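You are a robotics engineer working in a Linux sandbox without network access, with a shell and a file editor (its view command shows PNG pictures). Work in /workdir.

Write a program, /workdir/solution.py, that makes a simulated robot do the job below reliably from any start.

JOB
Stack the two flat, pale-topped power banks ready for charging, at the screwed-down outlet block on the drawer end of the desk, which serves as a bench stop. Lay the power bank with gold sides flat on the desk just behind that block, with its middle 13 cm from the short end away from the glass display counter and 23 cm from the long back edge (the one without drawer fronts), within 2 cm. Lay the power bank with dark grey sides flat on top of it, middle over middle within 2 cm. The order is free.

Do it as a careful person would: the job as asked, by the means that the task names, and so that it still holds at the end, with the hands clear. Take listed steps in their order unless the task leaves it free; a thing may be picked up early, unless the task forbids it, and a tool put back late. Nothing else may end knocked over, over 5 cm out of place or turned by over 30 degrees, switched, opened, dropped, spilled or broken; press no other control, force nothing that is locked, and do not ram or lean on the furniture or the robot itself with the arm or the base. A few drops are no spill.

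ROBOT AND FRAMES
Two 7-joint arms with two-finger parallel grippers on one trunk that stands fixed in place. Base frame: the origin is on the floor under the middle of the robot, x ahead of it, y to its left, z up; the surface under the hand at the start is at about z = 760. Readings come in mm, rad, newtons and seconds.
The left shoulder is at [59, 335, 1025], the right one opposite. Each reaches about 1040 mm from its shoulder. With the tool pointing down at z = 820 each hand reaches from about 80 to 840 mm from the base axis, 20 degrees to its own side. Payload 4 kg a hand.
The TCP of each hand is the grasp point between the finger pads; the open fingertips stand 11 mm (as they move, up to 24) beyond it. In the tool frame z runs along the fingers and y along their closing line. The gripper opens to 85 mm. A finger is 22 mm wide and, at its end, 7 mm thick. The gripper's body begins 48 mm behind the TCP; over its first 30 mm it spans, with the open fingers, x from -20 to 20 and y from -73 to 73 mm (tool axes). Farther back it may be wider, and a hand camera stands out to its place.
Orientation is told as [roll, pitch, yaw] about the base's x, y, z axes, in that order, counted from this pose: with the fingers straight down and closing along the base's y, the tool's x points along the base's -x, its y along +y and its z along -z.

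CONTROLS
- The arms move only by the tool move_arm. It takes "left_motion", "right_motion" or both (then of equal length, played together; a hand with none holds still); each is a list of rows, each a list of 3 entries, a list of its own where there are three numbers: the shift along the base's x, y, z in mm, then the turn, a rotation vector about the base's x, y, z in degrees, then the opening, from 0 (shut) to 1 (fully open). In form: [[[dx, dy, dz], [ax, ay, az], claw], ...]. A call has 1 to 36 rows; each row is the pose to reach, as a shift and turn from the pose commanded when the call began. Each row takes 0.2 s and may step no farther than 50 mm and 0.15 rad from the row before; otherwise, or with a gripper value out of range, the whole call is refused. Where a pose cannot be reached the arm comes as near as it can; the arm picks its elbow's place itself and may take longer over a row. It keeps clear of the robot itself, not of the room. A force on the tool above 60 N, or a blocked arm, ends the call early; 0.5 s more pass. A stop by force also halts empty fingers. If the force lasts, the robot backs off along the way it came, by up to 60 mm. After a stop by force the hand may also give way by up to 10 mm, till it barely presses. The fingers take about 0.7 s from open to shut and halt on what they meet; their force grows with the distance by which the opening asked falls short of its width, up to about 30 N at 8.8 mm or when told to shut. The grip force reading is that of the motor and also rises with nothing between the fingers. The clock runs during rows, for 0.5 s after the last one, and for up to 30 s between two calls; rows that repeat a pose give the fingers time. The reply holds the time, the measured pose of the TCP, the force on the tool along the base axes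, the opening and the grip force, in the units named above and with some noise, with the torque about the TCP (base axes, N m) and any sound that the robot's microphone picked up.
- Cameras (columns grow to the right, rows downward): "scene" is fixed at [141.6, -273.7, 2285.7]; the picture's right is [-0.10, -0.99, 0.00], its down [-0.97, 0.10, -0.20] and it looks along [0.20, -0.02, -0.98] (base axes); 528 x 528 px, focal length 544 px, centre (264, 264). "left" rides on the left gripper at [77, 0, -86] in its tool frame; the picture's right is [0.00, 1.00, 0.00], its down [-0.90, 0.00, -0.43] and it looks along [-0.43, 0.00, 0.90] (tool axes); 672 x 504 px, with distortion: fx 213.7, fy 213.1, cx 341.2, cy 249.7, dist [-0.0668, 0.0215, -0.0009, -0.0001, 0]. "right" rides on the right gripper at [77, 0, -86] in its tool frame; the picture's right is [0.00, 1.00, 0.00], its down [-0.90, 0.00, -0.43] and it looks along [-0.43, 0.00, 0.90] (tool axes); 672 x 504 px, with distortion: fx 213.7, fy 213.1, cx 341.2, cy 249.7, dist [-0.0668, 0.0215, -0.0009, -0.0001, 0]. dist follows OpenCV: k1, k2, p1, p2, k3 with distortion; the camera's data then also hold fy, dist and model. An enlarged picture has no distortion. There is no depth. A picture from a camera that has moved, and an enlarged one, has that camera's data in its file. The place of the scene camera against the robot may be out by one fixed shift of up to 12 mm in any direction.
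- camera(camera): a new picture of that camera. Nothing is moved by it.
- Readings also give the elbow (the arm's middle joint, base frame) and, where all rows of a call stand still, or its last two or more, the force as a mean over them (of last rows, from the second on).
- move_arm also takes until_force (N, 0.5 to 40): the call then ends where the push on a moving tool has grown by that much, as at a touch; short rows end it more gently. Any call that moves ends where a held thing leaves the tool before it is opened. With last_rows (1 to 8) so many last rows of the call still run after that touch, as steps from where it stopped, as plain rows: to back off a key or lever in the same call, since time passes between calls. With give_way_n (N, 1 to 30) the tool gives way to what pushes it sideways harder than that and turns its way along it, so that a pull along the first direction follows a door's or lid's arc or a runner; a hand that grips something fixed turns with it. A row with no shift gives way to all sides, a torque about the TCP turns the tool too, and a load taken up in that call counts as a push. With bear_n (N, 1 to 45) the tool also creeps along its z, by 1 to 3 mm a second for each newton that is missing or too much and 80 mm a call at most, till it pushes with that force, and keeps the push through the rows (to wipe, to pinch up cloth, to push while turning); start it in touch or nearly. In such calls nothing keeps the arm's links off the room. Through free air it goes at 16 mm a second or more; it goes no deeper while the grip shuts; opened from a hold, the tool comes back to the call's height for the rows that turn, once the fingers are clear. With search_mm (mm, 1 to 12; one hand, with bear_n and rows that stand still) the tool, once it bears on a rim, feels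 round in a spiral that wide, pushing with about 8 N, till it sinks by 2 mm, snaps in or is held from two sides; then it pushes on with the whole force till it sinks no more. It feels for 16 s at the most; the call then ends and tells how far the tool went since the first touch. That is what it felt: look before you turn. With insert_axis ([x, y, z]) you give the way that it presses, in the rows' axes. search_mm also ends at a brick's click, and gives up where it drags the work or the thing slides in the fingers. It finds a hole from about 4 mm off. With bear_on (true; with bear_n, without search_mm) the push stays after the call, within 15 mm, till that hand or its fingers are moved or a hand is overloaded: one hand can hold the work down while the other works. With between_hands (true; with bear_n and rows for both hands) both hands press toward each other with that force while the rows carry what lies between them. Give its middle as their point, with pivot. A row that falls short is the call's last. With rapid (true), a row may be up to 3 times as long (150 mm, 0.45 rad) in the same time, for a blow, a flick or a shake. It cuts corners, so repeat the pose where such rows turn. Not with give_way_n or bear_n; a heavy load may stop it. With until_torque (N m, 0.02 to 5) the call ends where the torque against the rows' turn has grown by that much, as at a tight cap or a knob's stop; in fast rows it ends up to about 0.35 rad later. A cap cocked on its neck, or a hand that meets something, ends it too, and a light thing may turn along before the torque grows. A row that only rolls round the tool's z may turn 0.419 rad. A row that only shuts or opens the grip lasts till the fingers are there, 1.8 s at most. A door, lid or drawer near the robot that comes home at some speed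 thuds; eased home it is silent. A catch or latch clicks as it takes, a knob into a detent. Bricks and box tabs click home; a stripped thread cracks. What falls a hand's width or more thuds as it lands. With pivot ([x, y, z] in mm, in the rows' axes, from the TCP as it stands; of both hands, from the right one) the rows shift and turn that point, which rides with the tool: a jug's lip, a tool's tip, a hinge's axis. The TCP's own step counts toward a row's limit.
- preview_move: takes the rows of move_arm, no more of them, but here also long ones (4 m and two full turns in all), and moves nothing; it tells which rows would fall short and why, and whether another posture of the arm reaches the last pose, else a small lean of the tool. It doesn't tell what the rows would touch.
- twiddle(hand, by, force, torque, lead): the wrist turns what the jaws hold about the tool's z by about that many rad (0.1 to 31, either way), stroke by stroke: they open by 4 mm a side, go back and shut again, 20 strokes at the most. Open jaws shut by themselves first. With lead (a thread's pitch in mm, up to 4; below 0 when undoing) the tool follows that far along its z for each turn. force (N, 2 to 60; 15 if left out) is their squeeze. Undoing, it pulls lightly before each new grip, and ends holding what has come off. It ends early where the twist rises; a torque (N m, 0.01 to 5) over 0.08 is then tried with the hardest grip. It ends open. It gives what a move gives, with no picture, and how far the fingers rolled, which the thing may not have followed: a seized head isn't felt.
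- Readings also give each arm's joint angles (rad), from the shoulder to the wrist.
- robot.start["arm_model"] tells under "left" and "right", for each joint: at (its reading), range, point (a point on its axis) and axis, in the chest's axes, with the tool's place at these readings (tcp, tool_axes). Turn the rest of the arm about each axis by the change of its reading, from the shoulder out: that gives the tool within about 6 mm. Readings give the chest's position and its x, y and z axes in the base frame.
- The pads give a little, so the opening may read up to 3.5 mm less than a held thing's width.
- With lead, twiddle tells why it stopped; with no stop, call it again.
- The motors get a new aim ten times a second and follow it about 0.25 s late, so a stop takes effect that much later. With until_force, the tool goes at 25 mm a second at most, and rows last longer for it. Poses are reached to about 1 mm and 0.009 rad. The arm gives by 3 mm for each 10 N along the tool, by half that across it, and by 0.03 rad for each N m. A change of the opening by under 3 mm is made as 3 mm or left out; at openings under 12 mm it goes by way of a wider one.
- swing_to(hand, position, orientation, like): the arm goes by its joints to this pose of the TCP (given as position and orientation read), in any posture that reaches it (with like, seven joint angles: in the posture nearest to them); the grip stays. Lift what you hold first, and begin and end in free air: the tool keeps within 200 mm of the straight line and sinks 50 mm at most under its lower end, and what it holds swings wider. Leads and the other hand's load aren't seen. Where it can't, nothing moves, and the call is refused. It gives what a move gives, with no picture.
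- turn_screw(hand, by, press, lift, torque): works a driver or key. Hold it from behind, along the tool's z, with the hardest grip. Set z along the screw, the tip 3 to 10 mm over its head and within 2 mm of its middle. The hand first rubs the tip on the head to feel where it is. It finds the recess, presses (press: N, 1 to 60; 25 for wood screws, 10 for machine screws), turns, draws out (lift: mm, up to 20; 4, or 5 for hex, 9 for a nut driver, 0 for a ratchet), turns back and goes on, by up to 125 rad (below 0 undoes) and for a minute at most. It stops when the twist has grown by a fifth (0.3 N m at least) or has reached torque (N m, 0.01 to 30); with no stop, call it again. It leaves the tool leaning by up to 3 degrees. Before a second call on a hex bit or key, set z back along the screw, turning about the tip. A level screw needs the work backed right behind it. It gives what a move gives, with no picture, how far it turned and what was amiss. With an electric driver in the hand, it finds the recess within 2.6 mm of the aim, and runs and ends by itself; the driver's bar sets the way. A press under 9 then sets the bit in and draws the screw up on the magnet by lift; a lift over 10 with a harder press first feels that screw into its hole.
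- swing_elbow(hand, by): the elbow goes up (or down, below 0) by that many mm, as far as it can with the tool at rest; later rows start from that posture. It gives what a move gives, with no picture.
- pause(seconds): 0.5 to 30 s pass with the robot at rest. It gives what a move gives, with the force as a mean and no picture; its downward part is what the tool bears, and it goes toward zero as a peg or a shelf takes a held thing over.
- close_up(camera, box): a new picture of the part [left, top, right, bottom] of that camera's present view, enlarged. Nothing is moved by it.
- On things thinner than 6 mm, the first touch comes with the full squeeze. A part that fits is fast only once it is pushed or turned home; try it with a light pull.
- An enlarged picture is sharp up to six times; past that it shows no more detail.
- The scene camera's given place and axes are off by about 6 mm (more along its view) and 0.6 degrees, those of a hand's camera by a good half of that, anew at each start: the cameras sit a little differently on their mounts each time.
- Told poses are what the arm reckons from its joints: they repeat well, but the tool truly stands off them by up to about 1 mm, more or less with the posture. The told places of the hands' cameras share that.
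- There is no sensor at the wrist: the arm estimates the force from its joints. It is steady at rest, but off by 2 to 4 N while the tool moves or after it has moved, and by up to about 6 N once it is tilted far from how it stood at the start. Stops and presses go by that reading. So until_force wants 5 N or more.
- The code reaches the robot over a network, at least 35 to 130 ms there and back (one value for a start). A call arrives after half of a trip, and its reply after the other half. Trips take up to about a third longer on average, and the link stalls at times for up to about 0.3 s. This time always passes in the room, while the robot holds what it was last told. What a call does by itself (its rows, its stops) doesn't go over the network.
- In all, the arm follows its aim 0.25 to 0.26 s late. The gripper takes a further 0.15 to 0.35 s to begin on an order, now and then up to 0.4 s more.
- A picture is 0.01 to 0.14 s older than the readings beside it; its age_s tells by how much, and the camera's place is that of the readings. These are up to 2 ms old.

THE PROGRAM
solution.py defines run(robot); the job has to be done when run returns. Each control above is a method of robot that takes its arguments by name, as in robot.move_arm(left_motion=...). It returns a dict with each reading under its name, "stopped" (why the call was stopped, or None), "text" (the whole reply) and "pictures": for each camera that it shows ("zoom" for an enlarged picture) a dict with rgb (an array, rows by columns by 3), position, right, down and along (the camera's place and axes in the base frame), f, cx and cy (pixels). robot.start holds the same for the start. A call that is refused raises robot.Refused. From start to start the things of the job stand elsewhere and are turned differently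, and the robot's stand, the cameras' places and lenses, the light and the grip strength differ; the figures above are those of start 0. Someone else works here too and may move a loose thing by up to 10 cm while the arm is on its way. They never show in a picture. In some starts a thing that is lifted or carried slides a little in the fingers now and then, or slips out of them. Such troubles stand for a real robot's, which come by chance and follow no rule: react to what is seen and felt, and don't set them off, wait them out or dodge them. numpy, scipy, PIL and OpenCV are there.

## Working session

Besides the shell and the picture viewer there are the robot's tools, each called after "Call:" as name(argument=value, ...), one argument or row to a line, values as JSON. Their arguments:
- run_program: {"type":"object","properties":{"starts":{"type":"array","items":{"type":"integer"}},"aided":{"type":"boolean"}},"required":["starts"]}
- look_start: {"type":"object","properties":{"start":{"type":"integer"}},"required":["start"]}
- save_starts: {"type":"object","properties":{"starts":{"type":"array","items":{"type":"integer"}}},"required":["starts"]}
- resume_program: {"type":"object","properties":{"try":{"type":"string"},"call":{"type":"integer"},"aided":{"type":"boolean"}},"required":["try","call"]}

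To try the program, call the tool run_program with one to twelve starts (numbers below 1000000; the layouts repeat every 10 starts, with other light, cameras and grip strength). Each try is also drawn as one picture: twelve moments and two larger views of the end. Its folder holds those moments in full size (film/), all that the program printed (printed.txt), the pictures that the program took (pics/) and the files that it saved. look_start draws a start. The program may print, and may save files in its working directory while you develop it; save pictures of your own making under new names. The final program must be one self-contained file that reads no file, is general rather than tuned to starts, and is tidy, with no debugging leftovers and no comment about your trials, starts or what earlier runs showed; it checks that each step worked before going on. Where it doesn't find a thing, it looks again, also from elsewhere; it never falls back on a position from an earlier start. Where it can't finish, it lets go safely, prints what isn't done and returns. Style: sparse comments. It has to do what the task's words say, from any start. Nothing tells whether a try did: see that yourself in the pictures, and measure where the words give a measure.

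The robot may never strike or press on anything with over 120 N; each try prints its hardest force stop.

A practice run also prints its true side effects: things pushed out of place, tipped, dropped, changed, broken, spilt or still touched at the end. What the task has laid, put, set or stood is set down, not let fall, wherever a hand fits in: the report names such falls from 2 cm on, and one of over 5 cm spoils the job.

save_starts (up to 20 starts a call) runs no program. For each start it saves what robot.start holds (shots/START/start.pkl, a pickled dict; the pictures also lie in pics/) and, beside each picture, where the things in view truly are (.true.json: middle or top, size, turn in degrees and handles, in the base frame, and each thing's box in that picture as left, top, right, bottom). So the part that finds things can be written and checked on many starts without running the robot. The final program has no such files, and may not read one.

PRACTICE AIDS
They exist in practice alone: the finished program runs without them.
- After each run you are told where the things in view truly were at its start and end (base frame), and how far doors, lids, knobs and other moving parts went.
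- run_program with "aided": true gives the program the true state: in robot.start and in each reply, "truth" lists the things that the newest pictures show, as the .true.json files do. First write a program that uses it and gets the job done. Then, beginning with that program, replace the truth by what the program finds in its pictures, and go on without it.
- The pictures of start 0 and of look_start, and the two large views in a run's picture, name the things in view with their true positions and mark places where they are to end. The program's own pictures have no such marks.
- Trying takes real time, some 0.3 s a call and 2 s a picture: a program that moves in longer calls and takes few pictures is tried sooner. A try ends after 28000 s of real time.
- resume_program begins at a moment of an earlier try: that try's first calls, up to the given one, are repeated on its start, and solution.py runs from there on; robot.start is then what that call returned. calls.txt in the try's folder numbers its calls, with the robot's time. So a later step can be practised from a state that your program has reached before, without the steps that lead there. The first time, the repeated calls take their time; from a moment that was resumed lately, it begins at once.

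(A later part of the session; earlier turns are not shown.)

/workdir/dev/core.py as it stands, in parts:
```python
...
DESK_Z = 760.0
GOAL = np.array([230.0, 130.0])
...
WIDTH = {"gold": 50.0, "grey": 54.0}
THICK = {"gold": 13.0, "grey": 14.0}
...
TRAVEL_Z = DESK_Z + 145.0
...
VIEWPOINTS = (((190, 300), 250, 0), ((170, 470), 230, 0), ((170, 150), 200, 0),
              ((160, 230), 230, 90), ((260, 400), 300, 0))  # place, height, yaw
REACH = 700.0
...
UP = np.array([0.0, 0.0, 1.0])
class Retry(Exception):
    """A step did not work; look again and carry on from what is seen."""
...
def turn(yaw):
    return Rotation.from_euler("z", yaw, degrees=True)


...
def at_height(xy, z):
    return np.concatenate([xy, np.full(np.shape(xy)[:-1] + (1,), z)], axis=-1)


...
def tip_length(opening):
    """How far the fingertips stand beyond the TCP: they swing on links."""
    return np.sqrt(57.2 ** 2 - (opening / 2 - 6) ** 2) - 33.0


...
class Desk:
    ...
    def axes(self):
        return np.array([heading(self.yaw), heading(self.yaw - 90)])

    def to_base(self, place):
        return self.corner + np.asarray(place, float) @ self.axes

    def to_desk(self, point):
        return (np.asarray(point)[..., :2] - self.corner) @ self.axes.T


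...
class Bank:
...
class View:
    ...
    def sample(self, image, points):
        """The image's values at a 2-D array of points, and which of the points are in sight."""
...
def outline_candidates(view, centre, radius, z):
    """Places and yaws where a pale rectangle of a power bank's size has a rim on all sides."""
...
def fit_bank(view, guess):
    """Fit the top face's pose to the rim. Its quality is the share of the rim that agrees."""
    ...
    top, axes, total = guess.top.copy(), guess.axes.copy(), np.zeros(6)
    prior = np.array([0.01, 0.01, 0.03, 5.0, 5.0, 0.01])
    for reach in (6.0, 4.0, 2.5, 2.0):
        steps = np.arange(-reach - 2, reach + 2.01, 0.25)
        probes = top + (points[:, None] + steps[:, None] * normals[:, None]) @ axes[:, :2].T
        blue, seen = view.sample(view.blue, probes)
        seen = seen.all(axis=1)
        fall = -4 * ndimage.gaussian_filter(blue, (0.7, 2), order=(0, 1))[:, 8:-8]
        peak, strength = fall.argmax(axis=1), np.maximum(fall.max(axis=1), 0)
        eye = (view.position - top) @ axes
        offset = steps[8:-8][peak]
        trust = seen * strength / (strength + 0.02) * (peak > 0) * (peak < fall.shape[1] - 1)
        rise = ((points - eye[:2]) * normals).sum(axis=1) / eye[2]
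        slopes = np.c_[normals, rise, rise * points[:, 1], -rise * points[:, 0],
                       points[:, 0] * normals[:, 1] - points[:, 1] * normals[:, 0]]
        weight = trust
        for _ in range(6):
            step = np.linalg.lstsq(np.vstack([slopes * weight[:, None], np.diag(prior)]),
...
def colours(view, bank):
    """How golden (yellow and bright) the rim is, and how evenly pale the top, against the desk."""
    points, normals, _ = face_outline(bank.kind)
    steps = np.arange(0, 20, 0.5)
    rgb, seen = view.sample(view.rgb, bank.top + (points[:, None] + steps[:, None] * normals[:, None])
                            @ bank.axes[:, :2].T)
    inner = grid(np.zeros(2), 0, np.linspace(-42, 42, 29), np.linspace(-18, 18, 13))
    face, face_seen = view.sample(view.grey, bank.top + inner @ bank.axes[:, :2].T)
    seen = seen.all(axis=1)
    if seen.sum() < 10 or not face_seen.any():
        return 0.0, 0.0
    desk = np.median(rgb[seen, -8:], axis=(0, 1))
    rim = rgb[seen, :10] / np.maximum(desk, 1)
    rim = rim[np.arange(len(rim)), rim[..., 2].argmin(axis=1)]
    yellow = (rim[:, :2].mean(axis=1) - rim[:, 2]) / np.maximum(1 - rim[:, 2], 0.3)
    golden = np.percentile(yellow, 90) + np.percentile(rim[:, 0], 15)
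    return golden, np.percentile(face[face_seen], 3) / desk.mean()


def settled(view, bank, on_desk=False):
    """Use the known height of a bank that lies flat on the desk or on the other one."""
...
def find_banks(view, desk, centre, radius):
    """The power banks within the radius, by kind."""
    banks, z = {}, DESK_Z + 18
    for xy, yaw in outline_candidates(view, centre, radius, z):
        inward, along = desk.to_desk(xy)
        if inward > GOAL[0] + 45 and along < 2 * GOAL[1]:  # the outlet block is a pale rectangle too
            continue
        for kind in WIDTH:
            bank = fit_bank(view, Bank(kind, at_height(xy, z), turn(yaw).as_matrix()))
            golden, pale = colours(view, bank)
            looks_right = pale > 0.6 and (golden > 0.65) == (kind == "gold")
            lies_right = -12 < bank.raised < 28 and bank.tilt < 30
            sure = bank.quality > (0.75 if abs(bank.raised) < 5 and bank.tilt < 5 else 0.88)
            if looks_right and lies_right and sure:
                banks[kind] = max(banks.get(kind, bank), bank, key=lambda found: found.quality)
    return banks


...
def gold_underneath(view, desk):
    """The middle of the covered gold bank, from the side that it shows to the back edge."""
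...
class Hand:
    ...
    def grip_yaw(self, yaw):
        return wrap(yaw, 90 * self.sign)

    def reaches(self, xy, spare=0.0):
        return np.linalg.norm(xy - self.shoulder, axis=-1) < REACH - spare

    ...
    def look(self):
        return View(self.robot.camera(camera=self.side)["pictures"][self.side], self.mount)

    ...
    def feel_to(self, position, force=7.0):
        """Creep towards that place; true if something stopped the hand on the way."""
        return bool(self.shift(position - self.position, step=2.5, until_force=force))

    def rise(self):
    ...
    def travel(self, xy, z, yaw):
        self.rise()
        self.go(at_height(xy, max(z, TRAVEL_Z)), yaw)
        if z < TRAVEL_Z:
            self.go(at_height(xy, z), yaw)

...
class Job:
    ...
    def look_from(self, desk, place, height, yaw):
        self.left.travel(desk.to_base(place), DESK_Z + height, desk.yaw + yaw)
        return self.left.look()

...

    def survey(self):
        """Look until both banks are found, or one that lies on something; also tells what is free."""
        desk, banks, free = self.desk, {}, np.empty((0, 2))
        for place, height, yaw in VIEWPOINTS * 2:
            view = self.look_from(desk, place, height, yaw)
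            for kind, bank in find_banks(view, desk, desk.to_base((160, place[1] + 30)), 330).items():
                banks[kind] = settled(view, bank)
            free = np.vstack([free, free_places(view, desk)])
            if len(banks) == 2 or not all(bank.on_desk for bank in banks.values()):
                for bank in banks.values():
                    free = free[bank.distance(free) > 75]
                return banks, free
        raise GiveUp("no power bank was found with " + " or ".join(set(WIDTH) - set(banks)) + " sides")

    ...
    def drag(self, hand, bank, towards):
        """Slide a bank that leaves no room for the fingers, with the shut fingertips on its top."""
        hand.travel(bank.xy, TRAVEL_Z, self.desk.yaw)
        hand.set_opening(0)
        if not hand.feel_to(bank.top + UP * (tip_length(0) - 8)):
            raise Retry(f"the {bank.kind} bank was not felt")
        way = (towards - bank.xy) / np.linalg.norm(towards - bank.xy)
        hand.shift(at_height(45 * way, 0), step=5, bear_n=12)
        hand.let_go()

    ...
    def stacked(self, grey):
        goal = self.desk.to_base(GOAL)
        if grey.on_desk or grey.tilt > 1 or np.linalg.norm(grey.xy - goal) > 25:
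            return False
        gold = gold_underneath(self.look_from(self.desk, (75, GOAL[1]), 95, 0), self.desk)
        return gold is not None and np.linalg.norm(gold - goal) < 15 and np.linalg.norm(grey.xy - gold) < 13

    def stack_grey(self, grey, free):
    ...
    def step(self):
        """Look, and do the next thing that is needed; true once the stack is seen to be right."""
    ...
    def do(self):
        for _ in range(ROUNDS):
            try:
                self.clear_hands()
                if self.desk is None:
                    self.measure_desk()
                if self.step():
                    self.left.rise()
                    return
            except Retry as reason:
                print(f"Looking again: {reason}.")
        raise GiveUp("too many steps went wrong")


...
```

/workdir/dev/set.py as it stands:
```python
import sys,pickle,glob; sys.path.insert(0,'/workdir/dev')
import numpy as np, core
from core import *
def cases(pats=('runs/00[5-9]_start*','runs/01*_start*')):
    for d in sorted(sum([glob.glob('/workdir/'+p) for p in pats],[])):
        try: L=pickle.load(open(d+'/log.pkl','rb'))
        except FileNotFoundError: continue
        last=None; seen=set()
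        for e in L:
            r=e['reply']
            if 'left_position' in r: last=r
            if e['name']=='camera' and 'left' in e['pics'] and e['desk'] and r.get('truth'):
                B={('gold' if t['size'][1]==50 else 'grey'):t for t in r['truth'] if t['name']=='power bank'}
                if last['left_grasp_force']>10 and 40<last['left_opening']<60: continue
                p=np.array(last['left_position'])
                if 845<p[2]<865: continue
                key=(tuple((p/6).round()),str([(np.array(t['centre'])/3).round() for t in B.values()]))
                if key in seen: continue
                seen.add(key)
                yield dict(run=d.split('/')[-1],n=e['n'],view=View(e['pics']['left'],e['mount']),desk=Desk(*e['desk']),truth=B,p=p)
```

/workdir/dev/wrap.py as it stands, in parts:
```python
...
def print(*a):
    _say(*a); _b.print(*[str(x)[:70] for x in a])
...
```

```bash
cd /workdir && cp dev/core.py dev/core_v1.py && python3 - <<'EOF'
import re
s=open('dev/core.py').read()
def rep(a,b):
    global s
    assert s.count(a)==1,(s.count(a),a)
    s=s.replace(a,b)
rep("""((160, 230), 230, 90), ((260, 400), 300, 0))""","""((160, 230), 230, 90), ((130, 380), 270, 50))""")
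rep("""        peak, strength = fall.argmax(axis=1), np.maximum(fall.max(axis=1), 0)
""","""        # While the search is wide, the first clear edge counts: a stronger one may be a neighbour's.
        enough = np.minimum(0.08 if reach > 3 else np.inf, fall.max(axis=1, keepdims=True))
        peak = ((fall >= enough) & (fall >= ndimage.maximum_filter1d(fall, 3, axis=1))).argmax(axis=1)
        strength = np.maximum(fall[np.arange(len(peak)), peak], 0)
""")
rep('''    """How golden (yellow and bright) the rim is, and how evenly pale the top, against the desk."""''',
    '''    """How golden the bank is (yellow, bright rim; warm top) and how pale its top, against the desk."""''')
rep("face, face_seen = view.sample(view.grey, bank.top + inner @ bank.axes[:, :2].T)","face, face_seen = view.sample(view.rgb, bank.top + inner @ bank.axes[:, :2].T)")
rep("""    desk = np.median(rgb[seen, -8:], axis=(0, 1))
    rim = rgb[seen, :10] / np.maximum(desk, 1)
""","""    desk = np.maximum(np.median(rgb[seen, -8:], axis=(0, 1)), 1)
    rim, face = rgb[seen, :10] / desk, np.maximum(face[face_seen], 1) / desk
""")
rep("""    golden = np.percentile(yellow, 90) + np.percentile(rim[:, 0], 15)
    return golden, np.percentile(face[face_seen], 3) / desk.mean()
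""","""    warmth = 1 - np.median(face[:, 2] / face[:, 1])
    return yellow.mean() + 0.5 * np.median(rim[:, 0]) + 2 * warmth, np.percentile(face.mean(axis=1), 3)
""")
rep("(golden > 0.65)","(golden > 0.2)")
rep("""            view = self.look_from(desk, place, height, yaw)
            for kind, bank in find_banks(view, desk, desk.to_base((160, place[1] + 30)), 330).items():
                banks[kind] = settled(view, bank)
""","""            try:
                view = self.look_from(desk, place, height, yaw)
            except Retry:
                continue
            for kind, bank in find_banks(view, desk, desk.to_base((160, place[1] + 30)), 330).items():
                banks[kind] = self.confirmed(settled(view, bank))
""")
rep('''    def survey(self):
''','''    def confirmed(self, bank):
        """A bank that seems not to lie on the desk is measured again from straight above."""
        if bank.on_desk or not self.left.reaches(bank.xy):
            return bank
        self.left.travel(bank.xy, TRAVEL_Z, self.left.grip_yaw(bank.yaw))
        view = self.left.look()
        seen = find_banks(view, self.desk, bank.xy, 130).get(bank.kind)
        return settled(view, seen) if seen else bank

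    def survey(self):
''')
rep("""        if not hand.feel_to(bank.top + UP * (tip_length(0) - 8)):""","""        if not hand.feel_to(at_height(bank.xy, DESK_Z + tip_length(0) + 3)):""")
rep("""        if grey.on_desk or grey.tilt > 1 or np.linalg.norm(grey.xy - goal) > 25:
            return False
        gold = gold_underneath(self.look_from(self.desk, (75, GOAL[1]), 95, 0), self.desk)
        return gold is not None and np.linalg.norm(gold - goal) < 15 and np.linalg.norm(grey.xy - gold) < 13
""","""        if np.linalg.norm(grey.xy - goal) > 25:
            return False
        gold = gold_underneath(self.look_from(self.desk, (75, GOAL[1]), 95, 0), self.desk)
        if gold is None or np.linalg.norm(gold - goal) > 15 or np.linalg.norm(grey.xy - gold) > 13:
            return False
        view = self.look_from(self.desk, *VIEWPOINTS[2])
        seen = find_banks(view, self.desk, goal, 130).get("grey")
        if seen is None or np.linalg.norm(seen.xy - grey.xy) > 12:
            raise Retry("the stack has changed")
        return True
""")
rep("""                if self.step():
                    self.left.rise()
                    return
""","""                if self.step():
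                    return
""")
open('dev/core.py','w').write(s)
EOF
cat > /tmp/e1.py <<'EOF'
import sys; sys.path.insert(0,'/workdir/dev')
from set import *
import collections
R=collections.Counter()
for c in cases():
    view=c['view']; T=c['truth']; d=c['desk']
    far=c['p'][2]>950
    pd=d.to_desk(c['p'])
    B=find_banks(view,d,d.to_base((160,pd[1]+30)),330) if far else find_banks(view,d,c['p'][:2],130)
    for k,b in B.items():
        if k not in T: print('FALSE',c['run'],c['n'],k); R['false']+=1; continue
        s=settled(view,b); ctr=np.array(T[k]['centre']); e=np.linalg.norm(s.xy-ctr[:2]); dz=s.top[2]-THICK[k]/2-ctr[2]
        if e>4 or abs(dz)>4: print('OFF',c['run'],c['n'],k,'far' if far else 'hover',round(e,1),round(dz,1),'tilt',round(b.tilt,1),T[k]['tilt'],'q',round(b.quality,2)); R['off']+=1
        else: R['ok']+=1
    for k,t in T.items():
        if k in B: continue
        ctr=np.array(t['centre']); o=T.get('grey' if k=='gold' else 'gold')
        dist=np.linalg.norm(ctr[:2]-o['centre'][:2]) if o else 999
        if dist<100 and o['centre'][2]>ctr[2]+3: continue
        r=np.linalg.norm(ctr[:2]-c['p'][:2])
        if r>(280 if far else 40): continue
        print('MISS',c['run'],c['n'],k,'far' if far else 'hover',round(r),'dist',round(dist),'tilt',t['tilt']); R['miss']+=1
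print(R)
EOF
time python3 /tmp/e1.py
```

```text
OFF 005_start9 16 gold hover 22.1 0.5 tilt 1.2 0 q 1.0
OFF 005_start9 55 grey far 5.3 0.0 tilt 0.2 0 q 1.0
OFF 007_start6 16 grey hover 4.7 0.0 tilt 1.2 0 q 1.0
MISS 007_start6 83 gold far 178 dist 102 tilt 0
MISS 007_start6 83 grey far 278 dist 102 tilt 0
OFF 007_start8 136 grey far 6.4 13.0 tilt 2.2 0 q 0.91
MISS 007_start8 180 grey far 154 dist 56 tilt 0
Counter({'ok': 356, 'off': 4, 'miss': 3})
real	2m24.721s
user	2m35.744s
sys	0m3.710s
```

```bash
cd /workdir && grep -n -A3 "#83 " runs/007_start6/trace.txt; grep -n -B2 -A2 "#180 " runs/007_start8/trace.txt; grep -n -B2 -A2 "#136 " runs/007_start8/trace.txt; cat > /tmp/e2.py <<'EOF'
import sys; sys.path.insert(0,'/workdir/dev')
from set import *
want={('007_start6',83),('007_start8',180),('007_start8',136)}
ims=[]
for c in cases(('runs/007_start6','runs/007_start8')):
    if (c['run'],c['n']) not in want: continue
    view=c['view']; T=c['truth']; d=c['desk']; pd=d.to_desk(c['p'])
    print(c['run'],c['n'],pd,{k:d.to_desk(np.array(t['centre'])).round() for k,t in T.items()})
    z=DESK_Z+18
    for xy,yaw in outline_candidates(view,d.to_base((160,pd[1]+30)),330,z):
        for kind in WIDTH:
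            b=fit_bank(view,Bank(kind,at_height(xy,z),turn(yaw).as_matrix()))
            if b.quality>0.5: print('   ',kind,d.to_desk(b.xy).round(),'q %.2f raised %.1f tilt %.1f'%(b.quality,b.raised,b.tilt),np.round(colours(view,b),2))
    ims.append(view.rgb.astype(np.uint8))
cv2.imwrite('/tmp/m1.png',np.hstack(ims)[:,:,::-1])
EOF
python3 /tmp/e2.py
```

```text
118:  #83 camera {'gold': ([114.0, 402.0, 766.0], 91, 0), 'grey': ([112.0, 503.0, 767.0], 90, 0)}
119-     found {}
120-  #84 t=153.1 l [256.0, 391.0, 1056.6] yaw 4 F[0.6, -0.9, 0.2] o=84.8 g=0.2 
121-Looking again: the left hand fell short of its place.
271-> survey
272-  #179 t=305.2 l [189.0, 299.0, 1011.2] yaw -0 F[-1.0, 1.2, 1.5] o=84.8 g=0.1 
273:  #180 camera {'gold': ([226.0, 152.0, 766.0], 91, 0), 'grey': ([170.0, 147.0, 767.0], 88, 0)}
274-     found {'grey': ([227.5, 148.4], 91.9, 'raised -11.7 tilt 7.3 q 1.00')}
275-  #181 t=308.5 l [172.0, 448.0, 991.7] yaw 0 F[0.0, 0.0, 0.1] o=84.8 g=0.1 
197-> survey
198-  #135 t=228.9 l [190.0, 300.0, 1011.7] yaw -0 F[-1.3, -1.2, 2.2] o=85.2 g=0.0 
199:  #136 camera {'gold': ([225.0, 153.0, 766.0], 90, 0), 'grey': ([170.0, 147.0, 767.0], 88, 0)}
200-     found {'grey': ([227.0, 148.0], 91.9, 'raised -11.4 tilt 7.6 q 1.00')}
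201-  #137 t=232.0 l [172.0, 448.0, 991.0] yaw 0 F[-0.1, 0.3, 2.0] o=85.2 g=0.0 
007_start6 83 [160.44279288 229.74745446] {'gold': array([114., 402.]), 'grey': array([112., 503.])}
    gold [115. 401.] q 0.56 raised -0.3 tilt 1.5 [0.45 0.99]
    grey [111. 405.] q 0.59 raised -24.1 tilt 3.1 [0.46 1.01]
    gold [310. 214.] q 0.66 raised 26.1 tilt 12.5 [0.31 0.9 ]
    grey [321. 208.] q 0.64 raised 5.1 tilt 7.6 [0.32 0.92]
    gold [291. 164.] q 0.69 raised -3.8 tilt 6.7 [0.41 0.76]
    grey [297. 157.] q 0.66 raised -20.8 tilt 0.5 [0.4  0.79]
    gold [356. 160.] q 0.69 raised -10.2 tilt 6.2 [0.36 0.22]
    grey [361. 156.] q 0.68 raised -20.5 tilt 0.4 [0.36 0.22]
    gold [338. 131.] q 0.60 raised -20.5 tilt 3.6 [0.2  0.23]
    grey [343. 128.] q 0.60 raised -28.7 tilt 3.2 [0.21 0.22]
    gold [309. 163.] q 0.62 raised -6.0 tilt 5.8 [0.3  0.31]
    grey [315. 157.] q 0.62 raised -20.1 tilt 0.5 [0.29 0.3 ]
007_start8 136 [190.30329215 300.39106885] {'gold': array([225., 153.]), 'grey': array([170., 147.])}
    gold [224. 153.] q 1.00 raised 1.2 tilt 1.4 [0.46 1.09]
    grey [227. 148.] q 1.00 raised -11.1 tilt 7.6 [0.45 1.1 ]
    gold [165. 162.] q 0.91 raised 32.0 tilt 10.0 [-0.03  0.98]
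    grey [169. 150.] q 0.91 raised 7.3 tilt 2.2 [-0.04  0.98]
    gold [303.  51.] q 0.74 raised -14.3 tilt 12.3 [0.41 0.97]
    grey [307.  45.] q 0.70 raised -22.9 tilt 17.0 [0.41 0.94]
    gold [490. 396.] q 0.62 raised -14.9 tilt 7.5 [0.23 1.  ]
    grey [489. 396.] q 0.65 raised -15.2 tilt 2.5 [0.25 0.99]
    gold [186. 187.] q 0.52 raised 37.4 tilt 9.5 [0.11 0.36]
    grey [187. 185.] q 0.51 raised 32.9 tilt 8.2 [0.08 0.27]
    gold [190. 139.] q 0.57 raised 25.3 tilt 6.3 [0.32 0.39]
    grey [189. 144.] q 0.55 raised 28.7 tilt 7.1 [0.33 0.4 ]
    gold [316. 162.] q 0.60 raised -10.1 tilt 7.0 [0.56 0.96]
    grey [315. 164.] q 0.61 raised -6.4 tilt 8.0 [0.55 0.95]
007_start8 180 [189.25550675 299.33648563] {'gold': array([226., 152.]), 'grey': array([170., 147.])}
    gold [224. 153.] q 1.00 raised 0.6 tilt 2.6 [0.44 1.1 ]
    grey [228. 148.] q 1.00 raised -11.6 tilt 7.3 [0.43 1.1 ]
    gold [165. 163.] q 0.83 raised 34.5 tilt 10.7 [-0.06  0.98]
    grey [169. 150.] q 0.85 raised 5.2 tilt 2.6 [-0.05  0.98]
    gold [307.  46.] q 0.68 raised -22.2 tilt 13.8 [0.4  0.87]
    grey [310.  41.] q 0.65 raised -29.5 tilt 18.7 [0.41 0.87]
    gold [486. 397.] q 0.66 raised -12.7 tilt 3.6 [0.26 0.99]
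    grey [486. 397.] q 0.66 raised -14.1 tilt 0.9 [0.29 0.99]
    gold [299.  75.] q 0.59 raised 17.7 tilt 1.8 [0.22 0.29]
    grey [307.  65.] q 0.59 raised 3.0 tilt 3.9 [0.21 0.28]
    gold [187. 187.] q 0.54 raised 34.1 tilt 7.6 [0.16 0.3 ]
    grey [187. 186.] q 0.55 raised 32.1 tilt 8.4 [0.12 0.27]
    gold [190. 139.] q 0.60 raised 24.9 tilt 5.2 [0.26 0.4 ]
    grey [189. 144.] q 0.56 raised 28.1 tilt 5.0 [0.27 0.4 ]
    gold [317. 160.] q 0.61 raised -15.8 tilt 4.3 [0.53 0.88]
    grey [322. 157.] q 0.61 raised -23.9 tilt 0.7 [0.52 0.87]
```

View /tmp/m1.png

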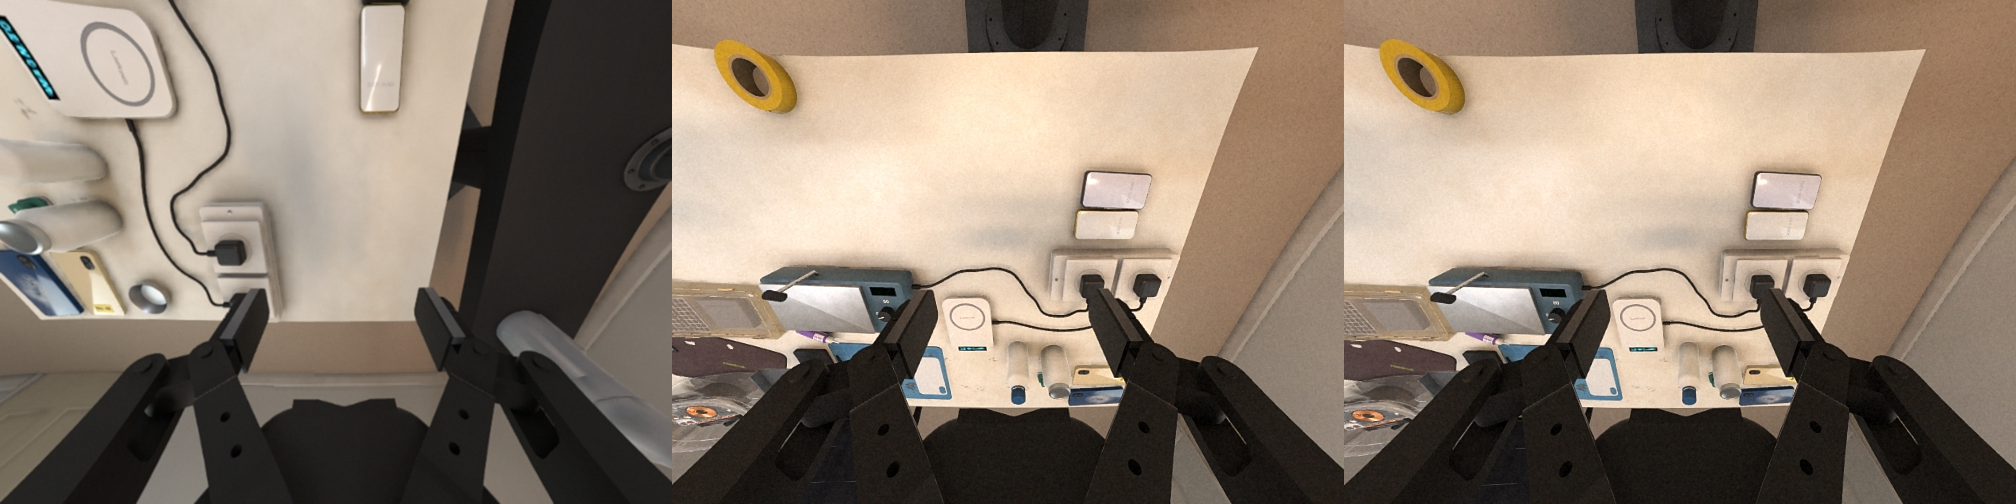

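```bash
cd /workdir && cat dev/core.py dev/wrap.py > solution.py && sed -n 128,140p runs/007_start8/calls.txt | cut -c1-200
```

```text
128 215.7 s move_arm
129 217.3 s move_arm
130 217.3 s camera
131 220.7 s move_arm
132 223.3 s move_arm
133 223.4 s camera
134 227.1 s move_arm
135 228.9 s move_arm
136 229.0 s camera
137 232.0 s move_arm
138 234.7 s move_arm
139 234.8 s camera
140 238.7 s move_arm
```

Call:
resume_program(
  try="007_start8",
  call=135,
  aided=true,
)

```text
start 8: the program ran to its end; ended at 470 s after 145 calls; force stops 0; side effects: none; picture: runs/008_start8/film.png
truly, at the start (base frame, mm): power bank middle [340.0, -75.0, 766.0], turned 118.0 degrees; desk's far strip top [419.0, -438.0, 760.0], turned 88.0 degrees; power bank middle [349.0, -223.0, 767.0], turned 68.0 degrees; heating plate middle [640.0, -392.0, 817.0], turned 86.0 degrees; heating plate dial middle [660.0, -303.0, 814.0], turned to 0.0 degrees (shut 0.0, open 210.0); heating plate power button middle [701.0, -306.0, 806.0], slid to -0.0 (shut 0.0, open 2.0); heating plate plug middle [620.0, 48.0, 800.0], turned 88.0 degrees; charging tester plug middle [624.0, 140.0, 800.0], turned 88.0 degrees; tube of frame glue middle [756.0, -523.0, 770.0], turned 76.0 degrees; insulating tape middle [315.0, -383.0, 769.0], turned 88.0 degrees; pack of thermal pads middle [682.0, -668.0, 771.0]; parts box lid middle [674.0, -687.0, 785.0], turned to -0.0 degrees (shut 0.0, open 115.0); plastic opening pick middle [841.0, -363.0, 764.0], turned -14.0 degrees; wireless charging tester middle [738.0, -176.0, 766.0], turned 89.0 degrees; heating plate cord middle [655.0, -75.0, 770.0]; yellowed parts box middle [673.0, -687.0, 771.0], turned 83.0 degrees
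truly, at the end (base frame, mm): power bank middle [531.0, 98.0, 766.0], turned 88.0 degrees; desk's far strip top [419.0, -438.0, 760.0], turned 88.0 degrees; power bank middle [531.0, 97.0, 780.0], turned 88.0 degrees; heating plate plug middle [620.0, 48.0, 800.0], turned 88.0 degrees; charging tester plug middle [624.0, 140.0, 800.0], turned 88.0 degrees; heating plate cord middle [655.0, -75.0, 770.0]; charging tester cord middle [734.0, 40.0, 771.0]; insulating tape middle [315.0, -383.0, 769.0], turned 88.0 degrees; heating plate middle [640.0, -392.0, 817.0], turned 86.0 degrees; lid middle [815.0, -79.0, 868.0], turned 78.0 degrees; steel dish middle [820.0, 151.0, 770.0], turned 88.0 degrees; parts box lid middle [674.0, -687.0, 785.0], turned to -0.0 degrees (shut 0.0, open 115.0); alcohol dispenser middle [838.0, 0.0, 806.0], turned 88.0 degrees; alcohol bottle middle [815.0, -79.0, 816.0], turned 78.0 degrees; pack of thermal pads middle [682.0, -668.0, 771.0]; wireless charging tester middle [738.0, -176.0, 766.0], turned 89.0 degrees
truly, parts that move: heating plate dial turns from 0 (shut) to 210 (open) degrees: 0 at the start, 0 to 0 on the way, 0 at the end; heating plate power button slides from 0 (shut) to 2 (open) mm: -0 at the start, -0 to -0 on the way, -0 at the end; parts box lid turns from 0 (shut) to 115 (open) degrees: -0 at the start, -0 to -0 on the way, -0 at the end
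Looking again: a finger met something beside the grey bank.
Looking again: stopped in row 1 (left hand): the held thing left the t
Looking again: stopped in row 7 (left hand): the held thing left the t
The power banks are stacked.
```

```bash
cd /workdir && cut -c1-190 runs/008_start8/trace.txt | head -130
```

```text
  #1 t=230.6 l [449.7, 100.3, 1079.2] yaw 0 F[0.2, 1.0, 0.4] o=85.2 g=0.1 
  #2 camera {'gold': ([530.0, 75.0, 766.0], 87, 0), 'grey': ([476.0, 83.0, 767.0], 85, 0)}
  #3 t=233.9 l [443.3, 171.9, 939.3] yaw 88 F[0.2, 0.6, 0.4] o=85.2 g=0.0 
  #4 camera {'gold': ([530.0, 75.0, 766.0], 87, 0), 'grey': ([476.0, 83.0, 767.0], 85, 0)}
  #5 t=236.8 l [359.4, 105.3, 940.8] yaw 167 F[0.3, 1.1, 0.9] o=85.2 g=0.0 
  #6 camera {'gold': ([530.0, 75.0, 766.0], 87, 0), 'grey': ([476.0, 83.0, 767.0], 85, 0)}
  #7 t=242.1 l [492.9, -71.3, 1010.2] yaw -2 F[-0.2, -0.5, 0.3] o=85.2 g=0.0 
  #8 camera {'gold': ([530.0, 75.0, 766.0], 87, 0), 'grey': ([476.0, 83.0, 767.0], 85, 0)}
     desk Desk(corner=array([312.33169326, 237.26918044]), yaw=np.float64(-2.530550322885161)) goal [536.4  97.2] mount [-0.5 -0.4  3.7] [0.39 0.13 0.32]
> survey
  #9 t=243.0 l [190.0, 299.0, 1009.7] yaw 0 F[-0.3, 0.0, 0.7] o=85.2 g=0.0 
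  #10 camera {'gold': ([225.0, 153.0, 766.0], 90, 0), 'grey': ([170.0, 147.0, 767.0], 88, 0)}
     found {'gold': ([222.8, 155.1], 89.1, 'raised 3.3 tilt 2.9 q 1.00'), 'grey': ([167.8, 154.6], 87.7, 'raised 14.5 tilt 4.7 q 0.96')}
  #11 t=247.1 l [169.0, 154.0, 905.2] yaw 88 F[-0.2, 0.4, 0.9] o=85.2 g=0.1 
  #12 camera {'gold': ([225.0, 153.0, 766.0], 90, 0), 'grey': ([170.0, 147.0, 767.0], 88, 0)}
     found {'gold': ([224.1, 153.4], 90.5, 'raised -0.5 tilt 2.4 q 1.00'), 'grey': ([169.7, 147.8], 87.7, 'raised 1.6 tilt 0.7 q 1.00')}
> pick left grey
  #13 t=248.3 l [169.0, 148.0, 905.0] yaw 88 F[0.2, -0.2, 1.4] o=85.2 g=0.0 
  #14 camera {'gold': ([225.0, 153.0, 766.0], 90, 0), 'grey': ([170.0, 147.0, 767.0], 88, 0)}
     found {'gold': ([224.3, 153.3], 90.6, 'raised -0.0 tilt 2.1 q 1.00'), 'grey': ([169.9, 147.8], 87.7, 'raised 1.5 tilt 0.7 q 1.00')}
  #15 t=250.2 l [169.0, 147.0, 905.0] yaw 88 F[0.2, -0.2, 1.3] o=76.5 g=0.1 
  #16 t=253.9 l [170.0, 147.0, 830.0] yaw 88 F[0.6, 0.9, 0.1] o=76.5 g=0.1 
  #17 camera {'gold': ([225.0, 153.0, 766.0], 90, 0), 'grey': ([170.0, 147.0, 767.0], 88, 0)}
     found {'grey': ([169.8, 147.2], 87.6, 'raised 1.1 tilt 0.7 q 0.96'), 'gold': ([225.2, 151.8], 91.7, 'raised -2.5 tilt 5.3 q 1.00')}
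  #18 t=256.1 l [169.0, 147.0, 804.0] yaw 88 F[0.3, -0.2, 1.1] o=76.5 g=0.1 
  #19 t=258.9 l [171.0, 147.0, 785.8] yaw 88 F[-1.2, 0.5, 4.2] o=76.8 g=0.8 stopped in row 11 (left hand): the force on the tool changed by as much as 
Looking again: a finger met something beside the grey bank.
  #20 t=260.2 l [169.0, 147.0, 830.2] yaw 88 F[0.1, -0.2, 0.3] o=76.5 g=0.0 
  #21 t=261.9 l [170.0, 147.0, 903.9] yaw 88 F[0.8, -0.5, 0.2] o=76.5 g=0.1 
  #22 t=263.3 l [170.0, 147.0, 903.9] yaw 88 F[0.8, -0.5, 0.2] o=85.2 g=0.0 
> survey
  #23 t=266.3 l [190.0, 300.0, 1010.4] yaw 0 F[-0.3, 0.2, 1.0] o=85.2 g=0.1 
  #24 camera {'gold': ([225.0, 153.0, 766.0], 90, 0), 'grey': ([170.0, 147.0, 767.0], 88, 0)}
     found {'gold': ([224.1, 153.6], 89.3, 'raised -0.7 tilt 2.2 q 1.00'), 'grey': ([169.6, 149.3], 86.8, 'raised 2.9 tilt 2.4 q 0.83')}
> drag left grey 
  #25 t=269.1 l [169.0, 147.0, 905.3] yaw -0 F[0.0, 0.2, 1.3] o=85.2 g=0.1 
  #26 t=271.0 l [169.0, 148.0, 904.7] yaw -0 F[0.3, 0.6, 1.2] o=0.0 g=29.1 
  #27 t=278.8 l [170.0, 147.0, 816.4] yaw -0 F[0.6, -0.1, 1.8] o=0.0 g=29.0 
  #28 t=281.5 l [170.0, 148.0, 797.6] yaw -0 F[-1.0, -0.2, 5.8] o=0.0 g=28.2 stopped in row 11 (left hand): the force on the tool changed by as much as 
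  #29 t=284.1 l [128.0, 146.0, 797.4] yaw 0 F[1.7, -0.3, 13.1] o=0.0 g=26.9 
  #30 t=285.0 l [129.0, 146.0, 797.4] yaw 0 F[1.6, 0.6, 16.0] o=0.0 g=26.2 
  #31 t=286.4 l [125.0, 145.0, 835.9] yaw -0 F[0.2, 0.4, 0.4] o=0.0 g=28.8 
  #32 t=287.4 l [125.0, 145.0, 905.6] yaw -0 F[-0.2, 0.0, 0.9] o=0.0 g=28.7 
  #33 t=289.3 l [125.0, 145.0, 905.4] yaw -0 F[-0.5, -0.1, 0.8] o=84.8 g=0.1 
> survey
  #34 t=290.9 l [190.0, 300.0, 1009.6] yaw -0 F[-0.7, 0.1, 0.0] o=84.8 g=0.2 
  #35 camera {'gold': ([225.0, 153.0, 766.0], 90, 0), 'grey': ([130.0, 144.0, 767.0], 90, 0)}
     found {'grey': ([129.1, 143.7], 89.8, 'raised -1.4 tilt 1.4 q 1.00'), 'gold': ([224.5, 152.8], 89.8, 'raised -1.8 tilt 1.5 q 1.00')}
> pick left grey
  #36 t=295.4 l [129.0, 144.0, 905.5] yaw 90 F[-0.3, 0.3, 1.8] o=84.8 g=0.1 
  #37 camera {'gold': ([225.0, 153.0, 766.0], 90, 0), 'grey': ([130.0, 144.0, 767.0], 90, 0)}
     found {'gold': ([224.4, 153.1], 90.4, 'raised -0.6 tilt 0.8 q 1.00'), 'grey': ([129.4, 144.2], 89.9, 'raised -0.3 tilt 1.6 q 1.00')}
  #38 t=297.3 l [129.0, 145.0, 905.6] yaw 90 F[-0.3, 0.1, 1.6] o=76.0 g=0.1 
  #39 t=301.8 l [130.0, 145.0, 830.6] yaw 90 F[-0.5, -0.7, 0.2] o=76.0 g=0.0 
  #40 camera {'gold': ([225.0, 153.0, 766.0], 90, 0), 'grey': ([130.0, 144.0, 767.0], 90, 0)}
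     found {'grey': ([129.4, 143.6], 89.9, 'raised 0.2 tilt 0.9 q 1.00'), 'gold': ([223.9, 152.8], 89.1, 'raised 0.6 tilt 0.7 q 0.93')}
  #41 t=304.1 l [129.0, 143.0, 804.2] yaw 90 F[0.8, -0.9, 0.9] o=76.0 g=0.0 
  #42 t=307.7 l [130.0, 143.0, 774.2] yaw 90 F[-0.4, 1.1, 0.5] o=76.0 g=0.9 stopped in row 15 (left hand): the force on the tool changed by as much as 
  #43 t=308.5 l [129.0, 143.0, 781.1] yaw 90 F[-0.1, -0.2, 0.3] o=76.0 g=0.3 
  #44 t=310.5 l [129.0, 144.0, 781.2] yaw 90 F[0.1, -0.2, 0.4] o=54.0 g=36.2 
> carry left grey 
  #45 t=311.7 l [129.0, 143.0, 814.4] yaw 90 F[-0.3, -0.4, -0.7] o=53.5 g=36.9 
  #46 camera {'gold': ([225.0, 153.0, 766.0], 90, 0), 'grey': ([129.0, 144.0, 800.0], 91, 0)}
     offset 0.0
  #47 t=314.3 l [130.0, 276.0, 813.6] yaw 90 F[-0.2, 0.3, -1.0] o=53.5 g=36.4 
  #48 camera {'gold': ([225.0, 153.0, 766.0], 90, 0), 'grey': ([131.0, 277.0, 799.0], 90, 0)}
     offset -0.5
> set_down 
  #49 t=318.3 l [131.0, 277.0, 781.3] yaw 90 F[-0.8, 0.7, 2.0] o=53.5 g=37.4 stopped in row 17 (left hand): the force on the tool changed by as much as 
  #50 t=319.7 l [130.0, 276.0, 781.4] yaw 90 F[-0.2, 0.1, 1.4] o=60.0 g=0.1 
  #51 t=321.0 l [130.0, 276.0, 826.3] yaw 90 F[-0.3, 0.2, 0.7] o=60.0 g=0.1 
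  #52 t=322.8 l [130.0, 277.0, 904.1] yaw 90 F[-0.1, -0.6, 0.2] o=60.0 g=0.1 
  #53 t=325.1 l [131.0, 276.0, 904.2] yaw 90 F[-0.3, -1.0, 0.0] o=84.8 g=0.1 
> survey
  #54 t=328.2 l [189.0, 300.0, 1010.7] yaw -0 F[0.3, -0.5, 0.3] o=84.8 g=0.0 
  #55 camera {'gold': ([225.0, 153.0, 766.0], 90, 0), 'grey': ([131.0, 277.0, 767.0], 90, 0)}
     found {'grey': ([129.6, 277.4], 89.5, 'raised 0.3 tilt 5.8 q 1.00'), 'gold': ([224.0, 153.9], 90.2, 'raised 1.1 tilt 0.5 q 1.00')}
> pick left gold
  #56 t=332.8 l [224.0, 153.0, 905.0] yaw 91 F[-0.4, -0.1, 0.1] o=84.8 g=0.0 
  #57 camera {'gold': ([225.0, 153.0, 766.0], 90, 0), 'grey': ([131.0, 277.0, 767.0], 90, 0)}
     found {'gold': ([224.4, 153.6], 89.7, 'raised -0.3 tilt 1.9 q 1.00')}
  #58 t=334.8 l [224.0, 153.0, 904.9] yaw 90 F[-0.5, -0.1, -0.1] o=60.0 g=0.0 
  #59 t=338.3 l [224.0, 153.0, 829.6] yaw 90 F[-1.1, 0.3, -0.2] o=60.0 g=0.1 
  #60 camera {'gold': ([225.0, 153.0, 766.0], 90, 0), 'grey': ([131.0, 277.0, 767.0], 90, 0)}
     found {'gold': ([224.6, 153.8], 89.3, 'raised 0.7 tilt 1.1 q 1.00')}
  #61 t=340.2 l [225.0, 154.0, 809.5] yaw 89 F[0.0, 1.6, 1.4] o=60.0 g=0.0 
  #62 t=344.0 l [224.0, 154.0, 778.6] yaw 89 F[-1.4, 0.2, 2.2] o=60.0 g=0.0 stopped in row 16 (left hand): the force on the tool changed by as much as 
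  #63 t=344.8 l [225.0, 154.0, 781.9] yaw 89 F[-0.8, -0.6, 0.7] o=60.0 g=0.0 
  #64 t=346.6 l [224.0, 154.0, 781.8] yaw 89 F[-1.8, -0.7, 0.5] o=50.0 g=36.5 
> carry left gold 
  #65 t=347.8 l [224.0, 154.0, 815.0] yaw 89 F[-0.3, 0.0, -0.9] o=50.0 g=36.8 
  #66 camera {'gold': ([225.0, 153.0, 800.0], 90, 1), 'grey': ([131.0, 277.0, 767.0], 90, 0)}
     offset 0.20000000000000284
  #67 t=349.4 l [184.0, 130.0, 816.1] yaw 90 F[0.0, 0.1, 1.8] o=48.8 g=1.5 
  #68 camera {'gold': ([187.0, 131.0, 766.0], 90, 0), 'grey': ([131.0, 277.0, 767.0], 90, 0)}
     offset -8.799999999999997
  #69 t=350.0 l [188.0, 129.0, 815.2] yaw 90 F[-0.7, 0.0, 1.2] o=8.5 g=2.2 stopped in row 1 (left hand): the held thing left the tool; the commanded p
Looking again: stopped in row 1 (left hand): the held thing left the tool; the commanded pose is now the measured one.
  #70 t=351.0 l [188.0, 129.0, 815.2] yaw 90 F[-0.7, 0.0, 1.3] o=0.0 g=27.8 
  #71 t=352.1 l [188.0, 128.0, 905.2] yaw 90 F[-0.9, 0.0, 0.4] o=0.0 g=27.7 
  #72 t=354.1 l [188.0, 128.0, 905.3] yaw 90 F[-1.0, -0.1, 0.4] o=85.2 g=0.1 
> survey
  #73 t=357.4 l [189.0, 301.0, 1009.4] yaw -0 F[0.5, 0.1, 0.0] o=85.2 g=0.0 
  #74 camera {'gold': ([187.0, 131.0, 766.0], 90, 0), 'grey': ([131.0, 277.0, 767.0], 90, 0)}
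     found {'grey': ([129.8, 277.3], 89.6, 'raised -1.8 tilt 5.3 q 1.00'), 'gold': ([185.9, 131.9], 89.5, 'raised -1.3 tilt 1.4 q 1.00')}
> pick left gold
  #75 t=361.8 l [186.0, 133.0, 905.1] yaw 90 F[-0.8, -0.7, 0.9] o=85.2 g=0.1 
  #76 camera {'gold': ([187.0, 131.0, 766.0], 90, 0), 'grey': ([131.0, 277.0, 767.0], 90, 0)}
     found {'gold': ([185.8, 132.2], 89.0, 'raised -0.3 tilt 2.3 q 1.00')}
  #77 t=363.5 l [186.0, 133.0, 905.5] yaw 90 F[-0.6, -0.7, 0.9] o=72.0 g=0.0 
  #78 t=367.3 l [185.0, 132.0, 829.7] yaw 89 F[-0.6, -0.3, 0.6] o=72.0 g=0.1 
  #79 camera {'gold': ([187.0, 131.0, 766.0], 90, 0), 'grey': ([131.0, 277.0, 767.0], 90, 0)}
     found {'gold': ([185.9, 132.7], 88.8, 'raised 0.2 tilt 2.9 q 1.00')}
  #80 t=369.2 l [185.0, 133.0, 805.3] yaw 89 F[-0.6, -0.6, 0.1] o=72.0 g=0.0 
  #81 t=372.9 l [186.0, 132.0, 775.1] yaw 89 F[-0.4, 0.7, 1.5] o=72.0 g=0.1 stopped in row 15 (left hand): the force on the tool changed by as much as 
  #82 t=373.7 l [186.0, 132.0, 781.6] yaw 89 F[-1.0, 0.4, 0.4] o=72.0 g=0.1 
  #83 t=375.7 l [185.0, 133.0, 782.5] yaw 89 F[-1.1, 0.5, 3.9] o=50.0 g=36.4 
> carry left gold 
  #84 t=376.9 l [185.0, 133.0, 814.4] yaw 89 F[-0.9, 0.7, -0.8] o=50.0 g=36.2 
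  #85 camera {'gold': ([186.0, 132.0, 798.0], 90, 0), 'grey': ([131.0, 277.0, 767.0], 90, 0)}
     offset 0.7000000000000028
  #86 t=377.8 l [186.0, 131.0, 814.8] yaw 90 F[-0.5, 0.7, -0.4] o=50.0 g=36.3 
  #87 camera {'gold': ([186.0, 130.0, 799.0], 91, 0), 'grey': ([131.0, 277.0, 767.0], 90, 0)}
     offset 0.7000000000000028
  #88 t=379.1 l [223.0, 130.0, 814.4] yaw 90 F[-0.4, 0.8, 0.4] o=50.0 g=36.1 
  #89 camera {'gold': ([224.0, 130.0, 799.0], 91, 0), 'grey': ([131.0, 277.0, 767.0], 90, 0)}
     offset 0.20000000000000284
> set_down 
  #90 t=383.1 l [224.0, 130.0, 782.3] yaw 90 F[-0.1, 0.8, 0.9] o=50.0 g=36.2 stopped in row 17 (left hand): the force on the tool changed by as much as 
  #91 t=384.5 l [224.0, 130.0, 782.3] yaw 90 F[0.1, 0.6, 1.0] o=56.0 g=0.0 
```

```bash
cd /workdir && cat dev/core.py dev/wrap.py dev/sab.py > solution.py
```

```text
(no output)
```

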